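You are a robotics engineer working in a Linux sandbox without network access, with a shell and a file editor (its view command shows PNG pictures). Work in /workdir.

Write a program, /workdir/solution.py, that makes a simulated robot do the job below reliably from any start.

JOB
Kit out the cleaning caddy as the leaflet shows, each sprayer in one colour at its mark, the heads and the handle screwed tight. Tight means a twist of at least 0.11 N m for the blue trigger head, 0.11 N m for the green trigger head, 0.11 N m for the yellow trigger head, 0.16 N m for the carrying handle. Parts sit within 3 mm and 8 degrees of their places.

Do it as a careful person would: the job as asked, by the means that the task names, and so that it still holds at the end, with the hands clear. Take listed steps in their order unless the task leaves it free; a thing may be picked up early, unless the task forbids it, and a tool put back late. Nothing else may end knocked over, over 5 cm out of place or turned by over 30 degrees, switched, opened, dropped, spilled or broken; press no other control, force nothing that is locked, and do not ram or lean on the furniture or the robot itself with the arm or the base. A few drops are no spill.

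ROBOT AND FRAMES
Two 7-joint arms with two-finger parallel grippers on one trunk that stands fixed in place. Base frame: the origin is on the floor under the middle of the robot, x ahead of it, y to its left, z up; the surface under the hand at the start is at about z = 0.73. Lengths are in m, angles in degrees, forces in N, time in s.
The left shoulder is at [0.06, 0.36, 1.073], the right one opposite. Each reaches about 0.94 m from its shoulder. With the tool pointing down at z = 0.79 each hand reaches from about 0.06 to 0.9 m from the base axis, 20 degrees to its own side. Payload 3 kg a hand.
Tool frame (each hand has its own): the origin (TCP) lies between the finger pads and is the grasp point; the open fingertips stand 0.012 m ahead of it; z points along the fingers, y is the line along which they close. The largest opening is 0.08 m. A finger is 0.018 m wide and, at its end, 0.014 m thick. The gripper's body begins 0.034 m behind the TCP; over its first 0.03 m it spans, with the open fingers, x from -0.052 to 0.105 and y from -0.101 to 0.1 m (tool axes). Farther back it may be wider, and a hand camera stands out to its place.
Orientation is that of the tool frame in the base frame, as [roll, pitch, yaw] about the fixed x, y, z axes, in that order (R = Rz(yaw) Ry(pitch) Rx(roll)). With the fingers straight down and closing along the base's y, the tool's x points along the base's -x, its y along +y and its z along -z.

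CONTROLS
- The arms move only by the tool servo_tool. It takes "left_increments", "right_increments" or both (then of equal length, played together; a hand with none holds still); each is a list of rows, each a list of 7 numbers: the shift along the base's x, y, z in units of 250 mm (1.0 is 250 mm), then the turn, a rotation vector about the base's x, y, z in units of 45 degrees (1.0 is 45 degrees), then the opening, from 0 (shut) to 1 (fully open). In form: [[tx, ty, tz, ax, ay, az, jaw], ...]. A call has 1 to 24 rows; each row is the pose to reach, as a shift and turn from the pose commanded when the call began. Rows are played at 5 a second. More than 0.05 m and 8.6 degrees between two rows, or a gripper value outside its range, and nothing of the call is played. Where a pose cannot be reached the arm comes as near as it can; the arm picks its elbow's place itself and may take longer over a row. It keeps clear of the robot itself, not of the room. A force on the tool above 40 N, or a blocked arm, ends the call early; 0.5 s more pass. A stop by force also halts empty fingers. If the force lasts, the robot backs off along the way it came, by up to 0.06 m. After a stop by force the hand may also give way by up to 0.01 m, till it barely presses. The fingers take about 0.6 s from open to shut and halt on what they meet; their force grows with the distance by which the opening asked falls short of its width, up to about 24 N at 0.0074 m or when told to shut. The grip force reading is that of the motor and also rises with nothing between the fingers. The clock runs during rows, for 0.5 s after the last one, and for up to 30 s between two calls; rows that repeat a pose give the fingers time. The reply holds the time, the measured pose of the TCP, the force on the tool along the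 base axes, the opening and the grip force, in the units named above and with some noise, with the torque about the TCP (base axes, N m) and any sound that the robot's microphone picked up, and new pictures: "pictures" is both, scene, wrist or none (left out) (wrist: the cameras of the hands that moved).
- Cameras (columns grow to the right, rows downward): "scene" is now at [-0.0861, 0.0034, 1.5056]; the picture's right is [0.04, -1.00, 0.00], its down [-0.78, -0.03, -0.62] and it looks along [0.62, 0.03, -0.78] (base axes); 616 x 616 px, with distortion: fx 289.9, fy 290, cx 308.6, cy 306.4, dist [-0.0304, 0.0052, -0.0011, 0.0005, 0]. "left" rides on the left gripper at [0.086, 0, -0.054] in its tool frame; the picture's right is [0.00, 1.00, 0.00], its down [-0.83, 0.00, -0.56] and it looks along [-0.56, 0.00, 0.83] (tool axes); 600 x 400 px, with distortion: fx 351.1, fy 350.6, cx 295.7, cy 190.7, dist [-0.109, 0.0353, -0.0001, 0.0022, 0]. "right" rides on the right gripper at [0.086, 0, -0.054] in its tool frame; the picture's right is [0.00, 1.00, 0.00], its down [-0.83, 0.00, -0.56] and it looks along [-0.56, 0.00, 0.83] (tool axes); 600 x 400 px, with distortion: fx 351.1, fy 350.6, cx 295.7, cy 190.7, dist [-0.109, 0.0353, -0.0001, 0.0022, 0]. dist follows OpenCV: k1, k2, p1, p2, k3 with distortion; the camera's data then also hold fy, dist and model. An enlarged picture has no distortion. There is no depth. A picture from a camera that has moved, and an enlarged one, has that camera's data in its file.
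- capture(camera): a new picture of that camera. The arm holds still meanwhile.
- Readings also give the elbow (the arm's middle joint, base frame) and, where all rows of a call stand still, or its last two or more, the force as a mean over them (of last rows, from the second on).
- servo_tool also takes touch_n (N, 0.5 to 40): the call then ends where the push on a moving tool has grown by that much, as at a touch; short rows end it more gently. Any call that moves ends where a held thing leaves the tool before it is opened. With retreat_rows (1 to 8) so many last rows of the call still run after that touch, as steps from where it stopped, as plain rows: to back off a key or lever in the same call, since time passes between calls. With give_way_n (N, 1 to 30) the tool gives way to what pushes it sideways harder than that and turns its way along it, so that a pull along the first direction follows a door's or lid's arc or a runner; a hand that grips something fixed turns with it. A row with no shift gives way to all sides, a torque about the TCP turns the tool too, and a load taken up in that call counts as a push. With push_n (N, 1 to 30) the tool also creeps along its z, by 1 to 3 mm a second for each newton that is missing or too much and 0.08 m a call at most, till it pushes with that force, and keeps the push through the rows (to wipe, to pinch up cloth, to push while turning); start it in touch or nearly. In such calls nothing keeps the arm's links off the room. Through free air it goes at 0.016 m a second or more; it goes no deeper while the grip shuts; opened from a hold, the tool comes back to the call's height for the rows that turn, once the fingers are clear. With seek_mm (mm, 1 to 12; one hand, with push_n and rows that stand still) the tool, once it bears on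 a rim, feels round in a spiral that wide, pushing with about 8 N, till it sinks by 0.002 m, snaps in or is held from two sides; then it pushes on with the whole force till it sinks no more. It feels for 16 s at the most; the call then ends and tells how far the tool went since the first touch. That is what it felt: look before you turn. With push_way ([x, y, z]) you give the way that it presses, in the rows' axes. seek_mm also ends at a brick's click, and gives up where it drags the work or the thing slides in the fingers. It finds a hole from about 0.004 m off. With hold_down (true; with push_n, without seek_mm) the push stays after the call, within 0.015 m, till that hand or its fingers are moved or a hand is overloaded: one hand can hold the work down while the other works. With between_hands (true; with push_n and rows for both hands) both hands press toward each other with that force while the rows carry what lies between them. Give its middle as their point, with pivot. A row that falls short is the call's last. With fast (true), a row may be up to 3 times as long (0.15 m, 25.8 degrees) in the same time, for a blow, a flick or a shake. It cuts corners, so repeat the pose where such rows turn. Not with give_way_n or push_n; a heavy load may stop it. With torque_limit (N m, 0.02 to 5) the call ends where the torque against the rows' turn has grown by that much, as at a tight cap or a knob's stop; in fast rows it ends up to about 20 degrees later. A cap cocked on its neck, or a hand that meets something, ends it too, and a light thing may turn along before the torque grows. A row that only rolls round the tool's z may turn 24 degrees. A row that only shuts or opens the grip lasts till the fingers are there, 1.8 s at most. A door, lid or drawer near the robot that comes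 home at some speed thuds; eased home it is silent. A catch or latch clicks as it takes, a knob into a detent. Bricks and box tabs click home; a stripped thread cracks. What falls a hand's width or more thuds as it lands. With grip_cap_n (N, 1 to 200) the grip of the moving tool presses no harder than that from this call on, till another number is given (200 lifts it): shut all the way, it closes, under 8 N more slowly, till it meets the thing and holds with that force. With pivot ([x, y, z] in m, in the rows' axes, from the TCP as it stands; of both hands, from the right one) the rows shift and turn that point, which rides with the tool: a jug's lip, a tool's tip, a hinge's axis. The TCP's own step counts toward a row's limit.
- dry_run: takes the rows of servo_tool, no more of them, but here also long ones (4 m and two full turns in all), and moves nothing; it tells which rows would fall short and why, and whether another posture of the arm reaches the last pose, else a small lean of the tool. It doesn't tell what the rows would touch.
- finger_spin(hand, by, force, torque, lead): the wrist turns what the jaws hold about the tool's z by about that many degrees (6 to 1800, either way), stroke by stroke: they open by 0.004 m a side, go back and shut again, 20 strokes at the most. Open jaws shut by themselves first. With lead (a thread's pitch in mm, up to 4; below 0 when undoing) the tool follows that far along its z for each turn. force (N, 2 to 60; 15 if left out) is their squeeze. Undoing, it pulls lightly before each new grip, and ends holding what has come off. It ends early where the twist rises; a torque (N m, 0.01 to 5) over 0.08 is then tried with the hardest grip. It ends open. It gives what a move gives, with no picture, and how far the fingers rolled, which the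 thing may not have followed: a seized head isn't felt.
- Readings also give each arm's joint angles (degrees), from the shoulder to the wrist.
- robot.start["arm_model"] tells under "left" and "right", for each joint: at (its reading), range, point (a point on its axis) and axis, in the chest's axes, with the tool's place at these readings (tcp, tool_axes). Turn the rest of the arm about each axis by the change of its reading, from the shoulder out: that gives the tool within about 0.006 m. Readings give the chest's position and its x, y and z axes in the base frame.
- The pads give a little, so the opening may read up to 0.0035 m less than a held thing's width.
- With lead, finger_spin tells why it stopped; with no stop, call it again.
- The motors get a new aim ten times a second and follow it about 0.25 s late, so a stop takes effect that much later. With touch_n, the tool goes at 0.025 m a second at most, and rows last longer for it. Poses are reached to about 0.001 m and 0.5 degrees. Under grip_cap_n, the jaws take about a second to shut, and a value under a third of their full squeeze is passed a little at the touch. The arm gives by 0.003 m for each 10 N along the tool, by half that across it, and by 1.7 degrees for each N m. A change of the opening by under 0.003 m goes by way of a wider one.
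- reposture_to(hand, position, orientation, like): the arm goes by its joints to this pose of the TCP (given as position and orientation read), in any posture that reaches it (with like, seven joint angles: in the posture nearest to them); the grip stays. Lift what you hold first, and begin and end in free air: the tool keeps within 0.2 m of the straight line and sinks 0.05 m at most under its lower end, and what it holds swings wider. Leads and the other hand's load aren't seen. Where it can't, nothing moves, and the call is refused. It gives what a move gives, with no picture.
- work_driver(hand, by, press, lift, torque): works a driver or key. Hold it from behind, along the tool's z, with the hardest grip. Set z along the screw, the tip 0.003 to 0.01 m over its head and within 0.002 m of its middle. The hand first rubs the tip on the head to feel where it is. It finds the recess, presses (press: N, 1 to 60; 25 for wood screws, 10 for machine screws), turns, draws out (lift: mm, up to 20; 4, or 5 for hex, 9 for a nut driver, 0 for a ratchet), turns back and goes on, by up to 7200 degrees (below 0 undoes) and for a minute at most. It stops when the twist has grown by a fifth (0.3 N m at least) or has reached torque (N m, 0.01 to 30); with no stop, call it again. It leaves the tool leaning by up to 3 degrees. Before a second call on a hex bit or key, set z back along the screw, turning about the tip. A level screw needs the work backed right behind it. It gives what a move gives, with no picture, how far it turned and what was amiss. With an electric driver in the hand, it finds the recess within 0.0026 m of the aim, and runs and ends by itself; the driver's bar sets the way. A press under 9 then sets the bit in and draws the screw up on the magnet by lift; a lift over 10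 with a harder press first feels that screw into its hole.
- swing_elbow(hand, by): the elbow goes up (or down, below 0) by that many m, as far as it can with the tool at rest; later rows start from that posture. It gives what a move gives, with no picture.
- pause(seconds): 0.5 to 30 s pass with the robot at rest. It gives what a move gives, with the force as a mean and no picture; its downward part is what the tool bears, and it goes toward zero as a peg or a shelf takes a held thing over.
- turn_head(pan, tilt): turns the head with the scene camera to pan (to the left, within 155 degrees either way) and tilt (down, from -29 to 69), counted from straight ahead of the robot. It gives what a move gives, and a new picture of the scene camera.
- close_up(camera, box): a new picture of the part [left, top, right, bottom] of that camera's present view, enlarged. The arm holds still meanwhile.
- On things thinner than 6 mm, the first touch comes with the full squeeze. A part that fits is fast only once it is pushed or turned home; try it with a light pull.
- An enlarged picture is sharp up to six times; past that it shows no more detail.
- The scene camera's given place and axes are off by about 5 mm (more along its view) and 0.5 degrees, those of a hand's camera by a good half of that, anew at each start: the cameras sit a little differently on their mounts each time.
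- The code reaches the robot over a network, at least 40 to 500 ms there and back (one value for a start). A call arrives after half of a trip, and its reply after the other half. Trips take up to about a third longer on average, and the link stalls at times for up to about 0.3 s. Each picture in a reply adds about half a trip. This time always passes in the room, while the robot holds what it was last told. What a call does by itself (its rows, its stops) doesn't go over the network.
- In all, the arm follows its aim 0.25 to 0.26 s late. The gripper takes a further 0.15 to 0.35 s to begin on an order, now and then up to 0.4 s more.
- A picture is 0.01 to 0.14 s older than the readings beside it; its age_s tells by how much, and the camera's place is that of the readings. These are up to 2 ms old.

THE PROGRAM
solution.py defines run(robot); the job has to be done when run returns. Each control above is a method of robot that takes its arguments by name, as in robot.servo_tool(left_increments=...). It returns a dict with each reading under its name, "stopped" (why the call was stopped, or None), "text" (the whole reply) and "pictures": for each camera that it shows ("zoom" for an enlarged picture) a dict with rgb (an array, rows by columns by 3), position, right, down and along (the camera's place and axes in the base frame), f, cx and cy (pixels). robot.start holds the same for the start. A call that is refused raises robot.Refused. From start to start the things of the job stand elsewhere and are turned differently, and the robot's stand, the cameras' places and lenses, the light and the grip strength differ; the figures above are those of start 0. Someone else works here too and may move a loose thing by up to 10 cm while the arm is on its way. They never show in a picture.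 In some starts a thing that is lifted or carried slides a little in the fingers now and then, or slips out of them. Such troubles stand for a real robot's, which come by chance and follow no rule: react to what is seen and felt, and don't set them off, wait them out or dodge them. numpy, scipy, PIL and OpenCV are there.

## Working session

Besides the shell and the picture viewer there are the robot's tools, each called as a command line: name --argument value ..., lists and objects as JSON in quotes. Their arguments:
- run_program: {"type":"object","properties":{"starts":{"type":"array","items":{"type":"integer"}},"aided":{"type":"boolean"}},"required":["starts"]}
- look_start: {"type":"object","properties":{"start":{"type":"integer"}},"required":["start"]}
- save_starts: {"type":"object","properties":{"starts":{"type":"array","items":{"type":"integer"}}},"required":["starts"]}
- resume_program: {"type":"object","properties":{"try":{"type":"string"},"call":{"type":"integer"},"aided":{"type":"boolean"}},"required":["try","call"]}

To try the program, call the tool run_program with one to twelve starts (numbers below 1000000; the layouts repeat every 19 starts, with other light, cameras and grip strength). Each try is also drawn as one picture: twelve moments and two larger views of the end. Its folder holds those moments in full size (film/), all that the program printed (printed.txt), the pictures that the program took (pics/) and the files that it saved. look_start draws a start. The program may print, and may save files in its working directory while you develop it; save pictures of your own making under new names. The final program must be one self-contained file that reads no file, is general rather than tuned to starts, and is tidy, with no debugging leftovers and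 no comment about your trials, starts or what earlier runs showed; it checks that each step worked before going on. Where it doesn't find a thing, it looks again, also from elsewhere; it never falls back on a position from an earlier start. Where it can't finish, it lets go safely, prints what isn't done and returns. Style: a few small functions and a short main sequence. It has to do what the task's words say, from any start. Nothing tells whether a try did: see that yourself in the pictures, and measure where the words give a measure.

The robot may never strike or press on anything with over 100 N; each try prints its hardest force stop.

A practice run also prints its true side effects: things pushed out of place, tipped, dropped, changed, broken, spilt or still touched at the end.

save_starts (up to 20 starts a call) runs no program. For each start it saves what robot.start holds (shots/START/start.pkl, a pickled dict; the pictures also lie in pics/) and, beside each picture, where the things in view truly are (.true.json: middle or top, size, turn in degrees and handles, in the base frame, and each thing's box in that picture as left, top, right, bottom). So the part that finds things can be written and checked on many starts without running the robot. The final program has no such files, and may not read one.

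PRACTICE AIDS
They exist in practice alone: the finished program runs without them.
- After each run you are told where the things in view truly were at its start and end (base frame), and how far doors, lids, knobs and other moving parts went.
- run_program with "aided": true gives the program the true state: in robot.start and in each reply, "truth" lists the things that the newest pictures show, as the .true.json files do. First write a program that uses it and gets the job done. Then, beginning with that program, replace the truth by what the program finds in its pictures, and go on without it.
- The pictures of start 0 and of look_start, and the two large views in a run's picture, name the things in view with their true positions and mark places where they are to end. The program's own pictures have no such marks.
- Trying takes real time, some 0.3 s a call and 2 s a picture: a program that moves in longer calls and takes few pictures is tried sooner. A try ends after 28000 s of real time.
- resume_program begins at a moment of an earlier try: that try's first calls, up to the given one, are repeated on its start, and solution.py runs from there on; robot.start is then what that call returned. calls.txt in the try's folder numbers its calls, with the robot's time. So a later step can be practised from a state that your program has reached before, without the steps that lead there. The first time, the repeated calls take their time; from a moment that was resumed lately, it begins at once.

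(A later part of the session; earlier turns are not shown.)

View /workdir/dev/a.png

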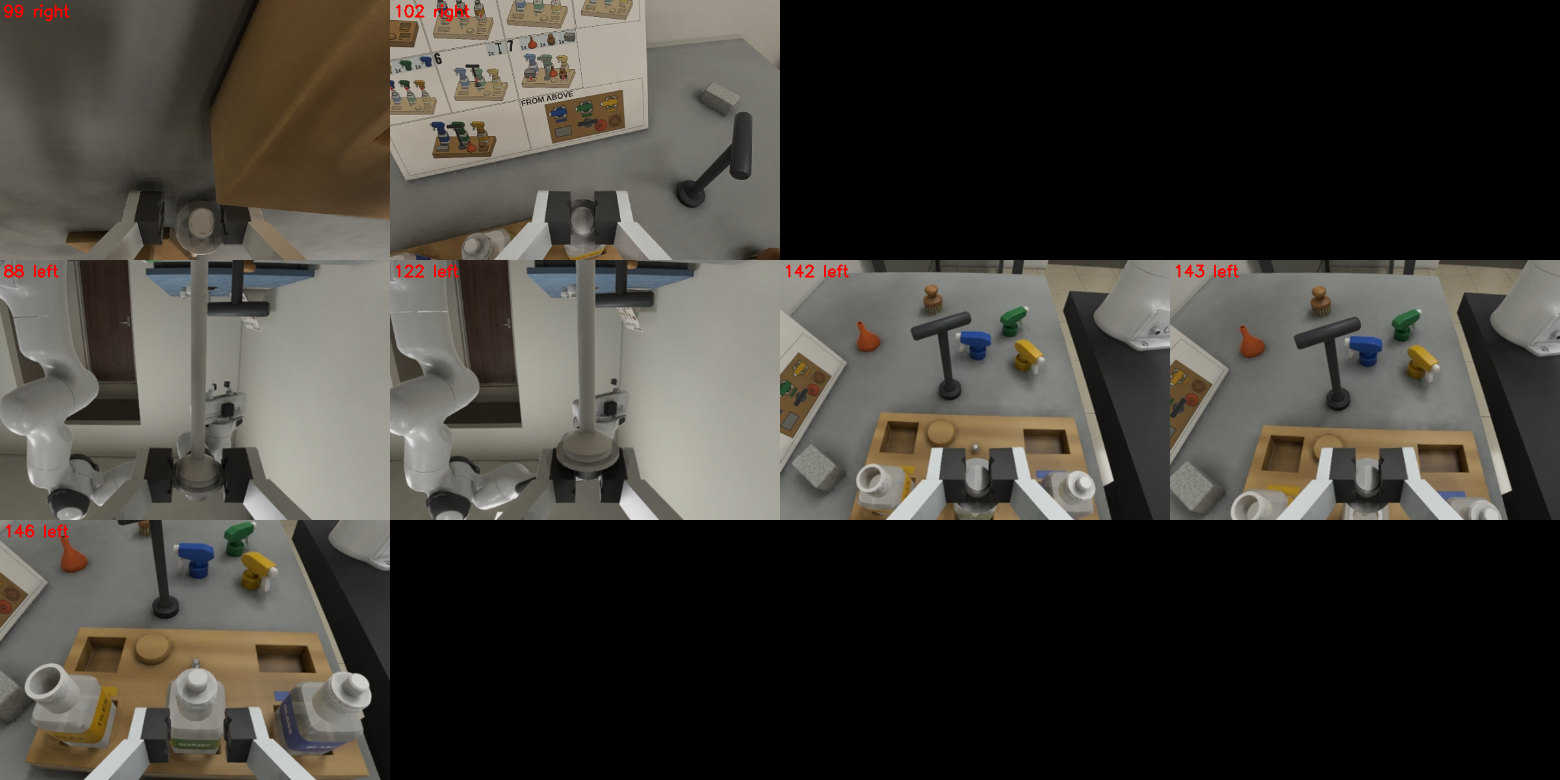

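```bash
cd /workdir; cat build.sh; wc src/*; cat src/d_cell.py
```

```text
#!/bin/bash
cd /workdir
cat src/a_shapes.py src/b_vision.py src/c_arm.py src/d_cell.py src/e_work.py src/z_debug.py > solution.py
if [ -n "$1" ]; then echo "RESUME = ('$1', $2)" >> solution.py; fi
if [ -n "$D" ]; then echo "DROPS = $D" >> solution.py; fi
if [ -n "$K" ]; then echo "KINDS = '$K'.split()" >> solution.py; fi
if [ -n "$S" ]; then echo "STEPS = [$S]" >> solution.py; fi
python -m pyflakes solution.py 2>/dev/null | grep -v "redefinition\|multiple imports"; python -c "import solution"
  333  1658 13486 src/a_shapes.py
  352  2308 18352 src/b_vision.py
  228  1389 11617 src/c_arm.py
  384  2535 20792 src/d_cell.py
  558  3252 26700 src/e_work.py
  106   801  6733 src/z_debug.py
 1961 11943 97680 total


# ---------------------------------------------------------------- the work place

class Hold(namedtuple("Hold", "point width way short back skew")):
    """Grasp point and width (m), the part's axis along which the fingers close (None: across a round piece),
    how far (m) short of its seat they have to let the part go, how far (m) they stay back from the point,
    and how far (degrees) the part has to swing round as they close."""

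    @property
    def opening(self):
        skew = np.radians(abs(self.skew))
        return min((self.width + 0.018 * np.sin(skew)) / np.cos(skew) + 0.016, 0.08)


# Degrees and m until it is tight, and the twist (N m) to apply.
Thread = namedtuple("Thread", "turn travel twist")
# The holds to mount it with, further ones for a fallen part, the tilt from which it rights itself
# (None: it cannot stand), how far (m) it slides in or on, and its thread.
Kind = namedtuple("Kind", "holds more_holds steady depth thread", defaults=[None])


def hold_at(height, width, way=None, x=0, short=0, back=0):
    return Hold(np.array([x, 0, height]) / 1000, width / 1000, way, short / 1000, back / 1000, 0)


BOTTLE = Kind([hold_at(93, 26.5)], [hold_at(55, 44, 0), hold_at(55, 44, 1)], 14, 0.022)
RING = Kind([hold_at(14.5, 36)], [], 30, 0.026)
TUBE = Kind([hold_at(105.5, 11), hold_at(91, 24.5, short=18)],
            [*[hold_at(z, 6) for z in (70, 45, 20)], hold_at(94, 1, 2, back=19.5)], None, 0.09)
HEAD = Kind([hold_at(43.5, 19.5, 1)], [hold_at(44, 67, 0, x=-9), hold_at(10, 33), hold_at(44, 19.5, 1, x=-15)],
            12, 0.014, Thread(735, 0.005, 0.2))
HANDLE = Kind([hold_at(145, 17, 1)], [hold_at(112, 13), hold_at(70, 13)], 0, 0.012, Thread(1438, 0.005, 0.225))
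BRUSH = Kind([hold_at(51, 30)], [hold_at(26, 45)], 20, 0.022)
PUMICE = Kind([hold_at(35.5, 34, 1), hold_at(35.5, 59, 0)], [hold_at(22, 34, 1, x) for x in (-18, 0, 18)], 14, 0.022)
FUNNEL = Kind([hold_at(51, 11)], [hold_at(8, 49)], 24, 0.008)
RACK = Kind([hold_at(103, 43, 1)], [], 0, 0)


class Part(Thing):
    """A thing to be mounted on base, with its foot at seat (mm, in the base's frame)."""

    def __init__(self, name, shape, kind, base=None, seat=(0, 0, 0)):
        super().__init__(name, shape)
        self.kind, self.thread = kind, kind.thread
        self.seat = self.entry = self.at(frame(np.array(seat) / 1000), base)
        if self.thread:
            self.entry = self.at(self.seat.place @ frame(self.thread.travel * UP, self.thread.turn), base)
        self.spares, self.turned, self.hold = [], 0, None

    def sits(self, site):
        off = np.linalg.inv(site.pose) @ self.pose
        return np.linalg.norm(off[:3, 3]) < 0.0045 and tilt_of(off) < 6

    def alike(self, site):
        """The site, and the same after each turn that makes no difference."""
        return [self.at(site.place @ frame(yaw=yaw), site.carrier) for yaw in range(0, 360, self.shape.period or 15)]

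    def squared(self, pose, hold, closing):
        """The pose that fingers closing along this line bring the part to."""
        way = across(closing, pose[:3, 2]) if hold.way is None else pose[:3, hold.way]
        return swung(pose, carry(pose, hold.point), way * np.sign(way @ closing), closing)

    def wind(self, turn):
        """Note that the part has gone this far down its thread."""
        self.turned += turn
        left = self.thread.travel * max(1 - self.turned / self.thread.turn, 0)
        self.place = self.seat.place @ frame(left * UP, yaw_of(self.place) - turn)

    def lift(self, site):
        """How far the part has to rise straight up from a site to come free."""
        return 0.024 if site.carrier is None else self.kind.depth + 0.006


WHOLE_TABLE = ((0.16, 1.1), (-0.72, 0.72))


class Cell:
    """The two arms and what is known of the things on the table."""

    def __init__(self, robot):
        self.robot, self.arms = robot, [Arm(robot, "left"), Arm(robot, "right")]
        self.leaflet, self.rack = Thing("leaflet", leaflet_shape()), Part("rack", rack_shape(), RACK)
        self.caddy = caddy = Thing("caddy", caddy_shape())
        self.marks = Thing("marks", Shape(*MARKS), frame(), caddy)
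        bottles = [Part(f"{c} bottle", bottle_shape(c), BOTTLE, caddy, (*SOCKETS[c], 8)) for c in COLOURS]
        pairs = list(zip(COLOURS, bottles))
        rings = [Part(f"{c} neck ring", ring_shape(c), RING, b, (0, 0, 78)) for c, b in pairs]
        self.tubes = [Part(f"dip tube of the {c} bottle", tube_shape(), TUBE, b, (0, 0, 14)) for c, b in pairs]
        heads = [Part(f"{c} trigger head", head_shape(c), HEAD, b, (0, 0, 90)) for c, b in pairs]
        handle = Part("handle", handle_shape(), HANDLE, caddy, (*STUD, 30))
        brush = Part("brush", brush_shape(), BRUSH, caddy, (*BRUSH_POCKET, 8))
        pumice = Part("pumice", pumice_shape(), PUMICE, caddy, (*PUMICE_POCKET, 8))
        funnel = Part("funnel", funnel_shape(), FUNNEL, caddy, (*BOSS, 30))
        self.steps = [bottles, rings, list(self.tubes), heads, [handle], [brush, pumice, funnel]]
        self.loose = [self.leaflet, caddy, self.rack, handle, *heads, *bottles, funnel, brush, *rings, pumice]
        for tube, x in zip(self.tubes, (-0.05, 0, 0.05)):
            tube.spares = [tube.at(frame((x, 0, 0.016)), self.rack)]
        self.missing = []
        self.trunk = np.vstack([lathe(*[(0.11, z) for z in np.arange(0.74, 1.2, 0.02)], at=arm.shoulder)
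                                for arm in self.arms])

    def others(self, *leave_out):
        return [t for t in self.loose + self.tubes if t.place is not None and t not in leave_out]

    def cloud(self, *leave_out):
        return np.vstack([self.trunk] + [carry(t.pose, t.shape.cloud) for t in self.others(*leave_out)])

    def overlap(self, part, pose):
        """How far the part at a pose would reach into other things."""
        points = carry(pose, part.shape.cloud)
        return max(0, *[-part_gap(other, other.pose, points) for other in self.others(part)])

    def floor(self, point):
        """The height of what lies under a point: the table, or the caddy's top."""
        x, y, _ = abs(carry(np.linalg.inv(self.caddy.pose), point))
        return TABLE + (0.03 if x < 0.15 and y < 0.08 else 0)

    # ------------------------------------------------------------ getting about

    def route(self, arm, goal):
        """Waypoints to the goal: up and away, across at a clear height, and down again."""
        cloud, held = self.cloud(arm.held), arm.held
        hang = np.linalg.norm(carry(held.place, held.shape.corners), axis=1).max() if held else 0.015

        def room(aims):
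            for start, end in zip(aims, aims[1:]):
                count = np.ceil(max(np.linalg.norm((end - start)[:3]) / 0.025, abs(end - start)[3:].max() / 12))
                for aim in np.linspace(start, end, int(count) + 1)[1:]:
                    yield arm.gaps(aim, arm.read("opening") if held else arm.opening, cloud).min()
                    yield part_gap(held, tool_frame(aim) @ held.place, cloud) - 0.01 if held else 1

        def best_back(aim):
            return max((0, 0.05, 0.1, 0.15) if abs(aim[4]) > 3 else [0],
                       key=lambda back: min([0.02, *room(way_up(aim, back, TABLE + 0.2 + hang)[:3])]) - back / 100)

        backs = best_back(arm.aim), best_back(goal)
        for height in np.arange(TABLE + 0.125 + hang, 1.2, 0.02):
            up, down = way_up(arm.aim, backs[0], height), way_up(goal, backs[1], height)[::-1]
            if all(gap > 0.02 for gap in room(up[2:] + down[:2])):
                break
        return up + down

    def travel(self, arm, goal, *first, look=False):
        """Take the arm to the goal by way of first, with the other arm out of the way."""
        for other in self.arms:
            if other is not arm:
                self.park(other)
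        here = arm.aim
        arm.aim = first[-1] if first else here
        waypoints, arm.aim = self.route(arm, goal), here
        if stopped := arm.move(*first, *waypoints, look=look):
            if arm.grips() or not arm.held:
                arm.barred.append(goal)
            raise Trouble(stopped)

    def park(self, arm):
        """Put the arm out to its side, clear of the other one and of the scene camera's view."""
        aim = np.array([0.48, 0.52 * arm.outwards, 1.1, -60 * arm.outwards, 0])
        if np.linalg.norm((arm.aim - aim)[:3]) > 0.02:
            arm.move(*self.route(arm, aim))

    def glance(self, arm, aim):
        arm.opening = arm.opening if arm.held else 0.08
        self.travel(arm, aim, look=True)
        return arm.view()

    def vantage(self, arm, spot, distance, turn, lean):
        """An aim, clear of all things, from which the hand's camera looks at the spot."""
        cloud = self.cloud(arm.held)
        for further in np.arange(0, 0.2, 0.02):
            aim = sighting(spot, distance + further, arm.bearing(spot) - turn * arm.outwards, lean)
            if arm.gaps(aim, 0.08, cloud).min() > 0.03:
                break
        return aim

    def surround(self, spot):
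        """Close views of a spot from three sides and from above, as far as an arm reaches them."""
        options = []
        for arm in sorted(self.arms, key=lambda arm: (bool(arm.held), -spot[1] * arm.outwards)):
            aims = [self.vantage(arm, spot, 0.25, *way) for way in ((-80, 0), (-20, 28), (40, 0), (160, 0))]
            options.append([(arm, aim) for aim in aims if arm.posture(aim)[1] < np.inf and not arm.avoids(aim)])
        return [self.glance(*option) for option in max(options, key=len)]

    # ------------------------------------------------------------ the first look

    def calibrate(self, arm, views):
        """Find how the hand's camera sits on its mount, from pictures of the caddy taken all round it."""
        middle = carry(self.caddy.pose, 0.03 * UP)
        for way in ((0.31, 85, 0), (0.29, 0, 20), (0.31, -85, 0)):
            views.append(self.glance(arm, self.vantage(arm, middle, *way)))
        others, slack = self.others(self.caddy), (10, 10, 0, 0, 0, 2, 3, 3, 3, 0.4, 0.4, 0.4, 0.3)
        snap(self.caddy, views[-3:], others, (20, 20, 0, 0, 0, 3))
        if fit(self.caddy, views, others, slack, reach=(8, 6, 4, 3, 2, 1.5, 1, 1)) < 0.65:
            raise Trouble("the caddy is not seen clearly")
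        arm.mount = views[0].mount

    def overview(self):
        """Two enlarged pictures of the table from the scene camera."""
        whole, views = View(self.robot.start["pictures"]["scene"]), []
        for arm in self.arms:
            self.park(arm)
        hands = [finger for arm in self.arms for finger in arm.fingers()]
        for y in ((-0.12, 0.62), (-0.62, 0.12)):
            pixels = whole.pixels(np.vstack([box([0.22], y, [TABLE]), box([1.05], y, [TABLE + 0.28])]))
            limits = np.clip([pixels.min(0), pixels.max(0)], 0, whole.size - 1).astype(int)
            reply = self.robot.close_up(camera="scene", box=limits.ravel().tolist())
            views.append(View(reply["pictures"]["zoom"], fingers=hands))
        return views

    def align(self, scene):
        """Find how the scene camera sits on its mount, from where it shows the caddy."""
        seen = self.caddy.at(self.caddy.pose)
        snap(seen, scene, [], (30, 30, 0, 0, 0, 2))
        shift = 1000 * (self.caddy.pose - seen.pose)[:3, 3] @ scene[0].given[:3, :3]
        for view in scene:
            view.mount = view.mount + np.r_[shift / 2, np.degrees([-shift[1], shift[0]]) / 2000, 0, 0]
        fit(self.caddy, scene, [], (0, 0, 0, 0, 0, 0, 4, 4, 6, 0.4, 0.4, 0.5, 0), reach=(10, 8, 6, 4, 3))

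    def survey(self):
        """Look over the table with all three cameras, calibrate them, and find every thing."""
        seen = {arm: [self.glance(arm, aim) for aim in lookouts(arm)[:3]] for arm in self.arms}
        scene = self.overview()
        views = scene + [view for arm in self.arms for view in seen[arm]]
        if not self.recognise(self.caddy, views, reach=(10, 7, 5)):
            self.find(self.caddy)
        self.align(scene)
        if not self.recognise(self.leaflet, scene, reach=(10, 7, 5)):
            self.find(self.leaflet)
        for arm in self.arms[::-1]:
            self.calibrate(arm, seen[arm])
            views += seen[arm][3:]
        self.align(scene)
        fit(self.leaflet, views, [self.caddy], reach=(8, 6, 4, 3))
        self.missing = [thing for thing in self.loose[2:] if not self.recognise(thing, views)]
        if self.rack in self.missing:
            self.find(self.rack)
        for tube in self.tubes:
            tube.carrier, tube.place = self.rack, tube.spares[0].place

    # ------------------------------------------------------------ finding things

    def recognise(self, thing, views, area=WHOLE_TABLE, reach=(6, 5, 3, 2), others=None):
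        """Seek a thing standing on the table in these views; where it isn't seen, nothing changes."""
        others = others or self.others(thing)
        found, best = search(thing, views, others, area), 0.3
        for score, pose in found:
            if score > max(0.3, 0.6 * found[0][0]) and best < 0.75:
                guess = thing.at(pose)
                wide = min(max(8, 300 * thing.shape.radius), 35)
                snap(guess, views, others, (wide, wide, 0, 0, 0, thing.shape.leeway))
                quality = fit(guess, views, others, reach=reach)
                if quality > best:
                    thing.carrier, thing.place, best = None, guess.pose, quality + 0.03
        return best > 0.3

    def backdrop(self, part):
        """The things against which the part's colours cannot be told."""
        return [self.marks if t is self.caddy and part.shape.colour != "wood" else t for t in self.others(part)]

    def credible(self, part, guess, views):
        """Whether two views at least show the part at a guess, in its colours and in front of what is behind it."""
        others = self.others(part)
        views = [view for view in views if len(outline(view, guess, others)[0]) > 15]
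        colours = [likeness(guess, view, evidence(view, guess, self.backdrop(part)), guess.pose[None], halo=False)
                   for view in views]
        return len(views) > 1 and np.mean(colours) > -0.2 and belied(guess, views, others) < 0.6

    def identify(self, part, views, spot):
        """Seek a part near a spot, however it lies, in close views; where it isn't seen, nothing changes."""
        others, best, found = self.others(part), 0.5, None
        homes = [site for site in (part.entry, part.seat, *part.spares) if site.ground.place is not None]
        poses = [site.pose for site in homes if np.linalg.norm((site.middle - spot)[:2]) < 0.15]
        poses += search_tumbled(part, views, self.backdrop(part), spot)
        for pose in poses:
            guess = part.at(part.shape.most_upright(pose))
            snap(guess, views, others, (4, 4, 4, 6, 6, 6), frame(guess.middle))
            quality = fit(guess, views, others, TUMBLED, frame(guess.middle))
            if quality > best and self.credible(part, guess, views):
                best, found = quality + 0.01, guess.pose
        if found is None:
            return False
        part.carrier, part.place = None, found
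        if part.standing:
            part.place = frame((*found[:2, 3], TABLE), yaw_of(found))
            fit(part, views, others)
        part.rest_on(next((site.carrier for site in homes if part.sits(site)), None))
        part.turned = part.turned if part.carrier else 0
        note("identified", part.name, best, part.pose[:3, 3] * 1000, tilt_of(part.pose), part.carrier and part.carrier.name)
        return True

    def likeliest_spot(self, part, views, tried):
        """Where the part's colour stands out most in these views, away from the spots already tried."""
        spots = box(*[np.arange(*span, 0.008) for span in WHOLE_TABLE], TABLE + np.array([0.012, 0.04, 0.07]))
        maps = [evidence(view, part, self.backdrop(part)) for view in views]
        score = prominence(part, views, maps, spots[:, None])[:, 0]
        if tried:
            distance = cdist(spots[:, :2], np.array(tried)[:, :2])
            score *= (distance.min(1) > 0.04) / (1 + distance[:, 0] / 0.3)
        return spots[score.argmax()] if score.max() > 0.12 else None

    def find(self, thing):
        """Look for a thing from one place after another, beginning where it was last seen."""
        posts, views, tried, spot = [(arm, aim) for arm in self.arms for aim in lookouts(arm)], [], [], None
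        may_fall = thing not in (self.caddy, self.leaflet, self.rack)
        if thing.place is not None:
            last = thing.middle
            posts.sort(key=lambda post: np.linalg.norm(carry(tool_frame(post[1]), CAMERA + 0.48 * SIGHT) - last))
            if may_fall:
                spot = last if thing.carrier else np.r_[last[:2], self.floor(last) + 0.02]
        while posts:
            if spot is not None and len(tried) < 2 + len(views) // 6:
                close = self.surround(spot)
                views += close
                tried.append(spot)
                if self.identify(thing, close, spot):
                    break
            else:
                views.append(self.glance(*posts.pop(0)))
                if not may_fall and self.recognise(thing, views):
                    break
            spot = self.likeliest_spot(thing, views, tried) if may_fall and len(views) > 1 else None
        else:
            raise Impasse(f"the {thing.name} is nowhere to be seen")
        self.missing = [other for other in self.missing if other is not thing]
        for view in views:
            self.look_around(view, thing.middle, thing)

    def spot(self, thing, view):
        """Measure a thing in a close view, and seek it anew where it is no longer in its place."""
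        before, others = thing.place, self.others(thing)
        if thing.carrier:
            quality = measure(thing, view, others, (3, 3, 2, 2, 2, 5), (5, 5, 4, 0, 0, 10), doubt=0.4)
        elif thing.standing:
            quality = measure(thing, view, others, STANDING, (14, 14, 0, 0, 0, thing.shape.leeway))
        else:
            quality = measure(thing, view, others, STANDING, (8, 8, 0, 0, 0, 10), frame(thing.middle), doubt=0.5)
        if quality < 0.6 and self.shows(thing, view) < -0.1:
            quality = 0
        if quality < 0.6 and thing.standing:
            rival = thing.at(before)
            if self.recognise(rival, [view], before[:2, 3:] + [-0.15, 0.15], others=others):
                if (better := fit(rival, [view], others)) > max(quality + 0.07, 0.45):
                    thing.place, quality = rival.place, better
        thing.place = thing.shape.spun_like(thing.place, before) if quality >= 0.35 else before
        return quality >= 0.35

    def confirm(self, thing, view, within):
        """Measure a thing that has to be within this distance of where it was believed to be."""
        before = thing.pose
        if not self.spot(thing, view):
            self.missing.append(thing)
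            raise Trouble(f"the {thing.name} is gone from its place")
        if thing.shape.apart(thing.pose, before) > within:
            raise Trouble(f"the {thing.name} has moved")

    def look_around(self, view, spot, *leave_out):
        """Make sure that the things near a spot are still where they were."""
        for thing in self.others(self.leaflet, *leave_out):
            if not thing.carrier and np.linalg.norm((thing.middle - spot)[:2]) < 0.25 and self.shows(thing, view) < -0.3:
                self.confirm(thing, view, 0.01)

    def shows(self, thing, view):
        """From -1 to 1: how well the colours in the view bear out that the thing is in its place."""
        maps = evidence(view, thing, [t for t in self.others(thing) if t is not thing.carrier])
        maps = {colour: image for colour, image in maps.items() if colour not in ("white", "pale")}
        return likeness(thing, view, maps, thing.pose[None], halo=False)[0] if maps else 1


def lookouts(arm):
    """Aims from which the hand's camera sees a good part of the table."""
    spots = [(0.42, 0.26, 0, 24), (0.74, 0.26, 0, 6), (0.5, 0.33, -60, 0), (0.4, 0.05, -50, 10), (0.4, 0.42, 50, 10),
             (0.68, 0.1, -80, 10), (0.68, 0.4, 70, 10), (0.3, 0.2, 0, 40)]
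    return [sighting(np.array([x, y * arm.outwards, TABLE]), 0.48, yaw * arm.outwards, lean) for x, y, yaw, lean in spots]


def part_gap(part, pose, cloud):
    local = carry(np.linalg.inv(pose), cloud)
    return min(s.gap(local) for s in part.shape.solids)


def nearby(cloud, point):
    """The part of the cloud that a hand at this point, or its forearm, may come near."""
    return cloud[np.linalg.norm((cloud - point)[:, :2], axis=1) < np.where(cloud[:, 2] > TABLE + 0.04, 0.5, 0.3)]
```

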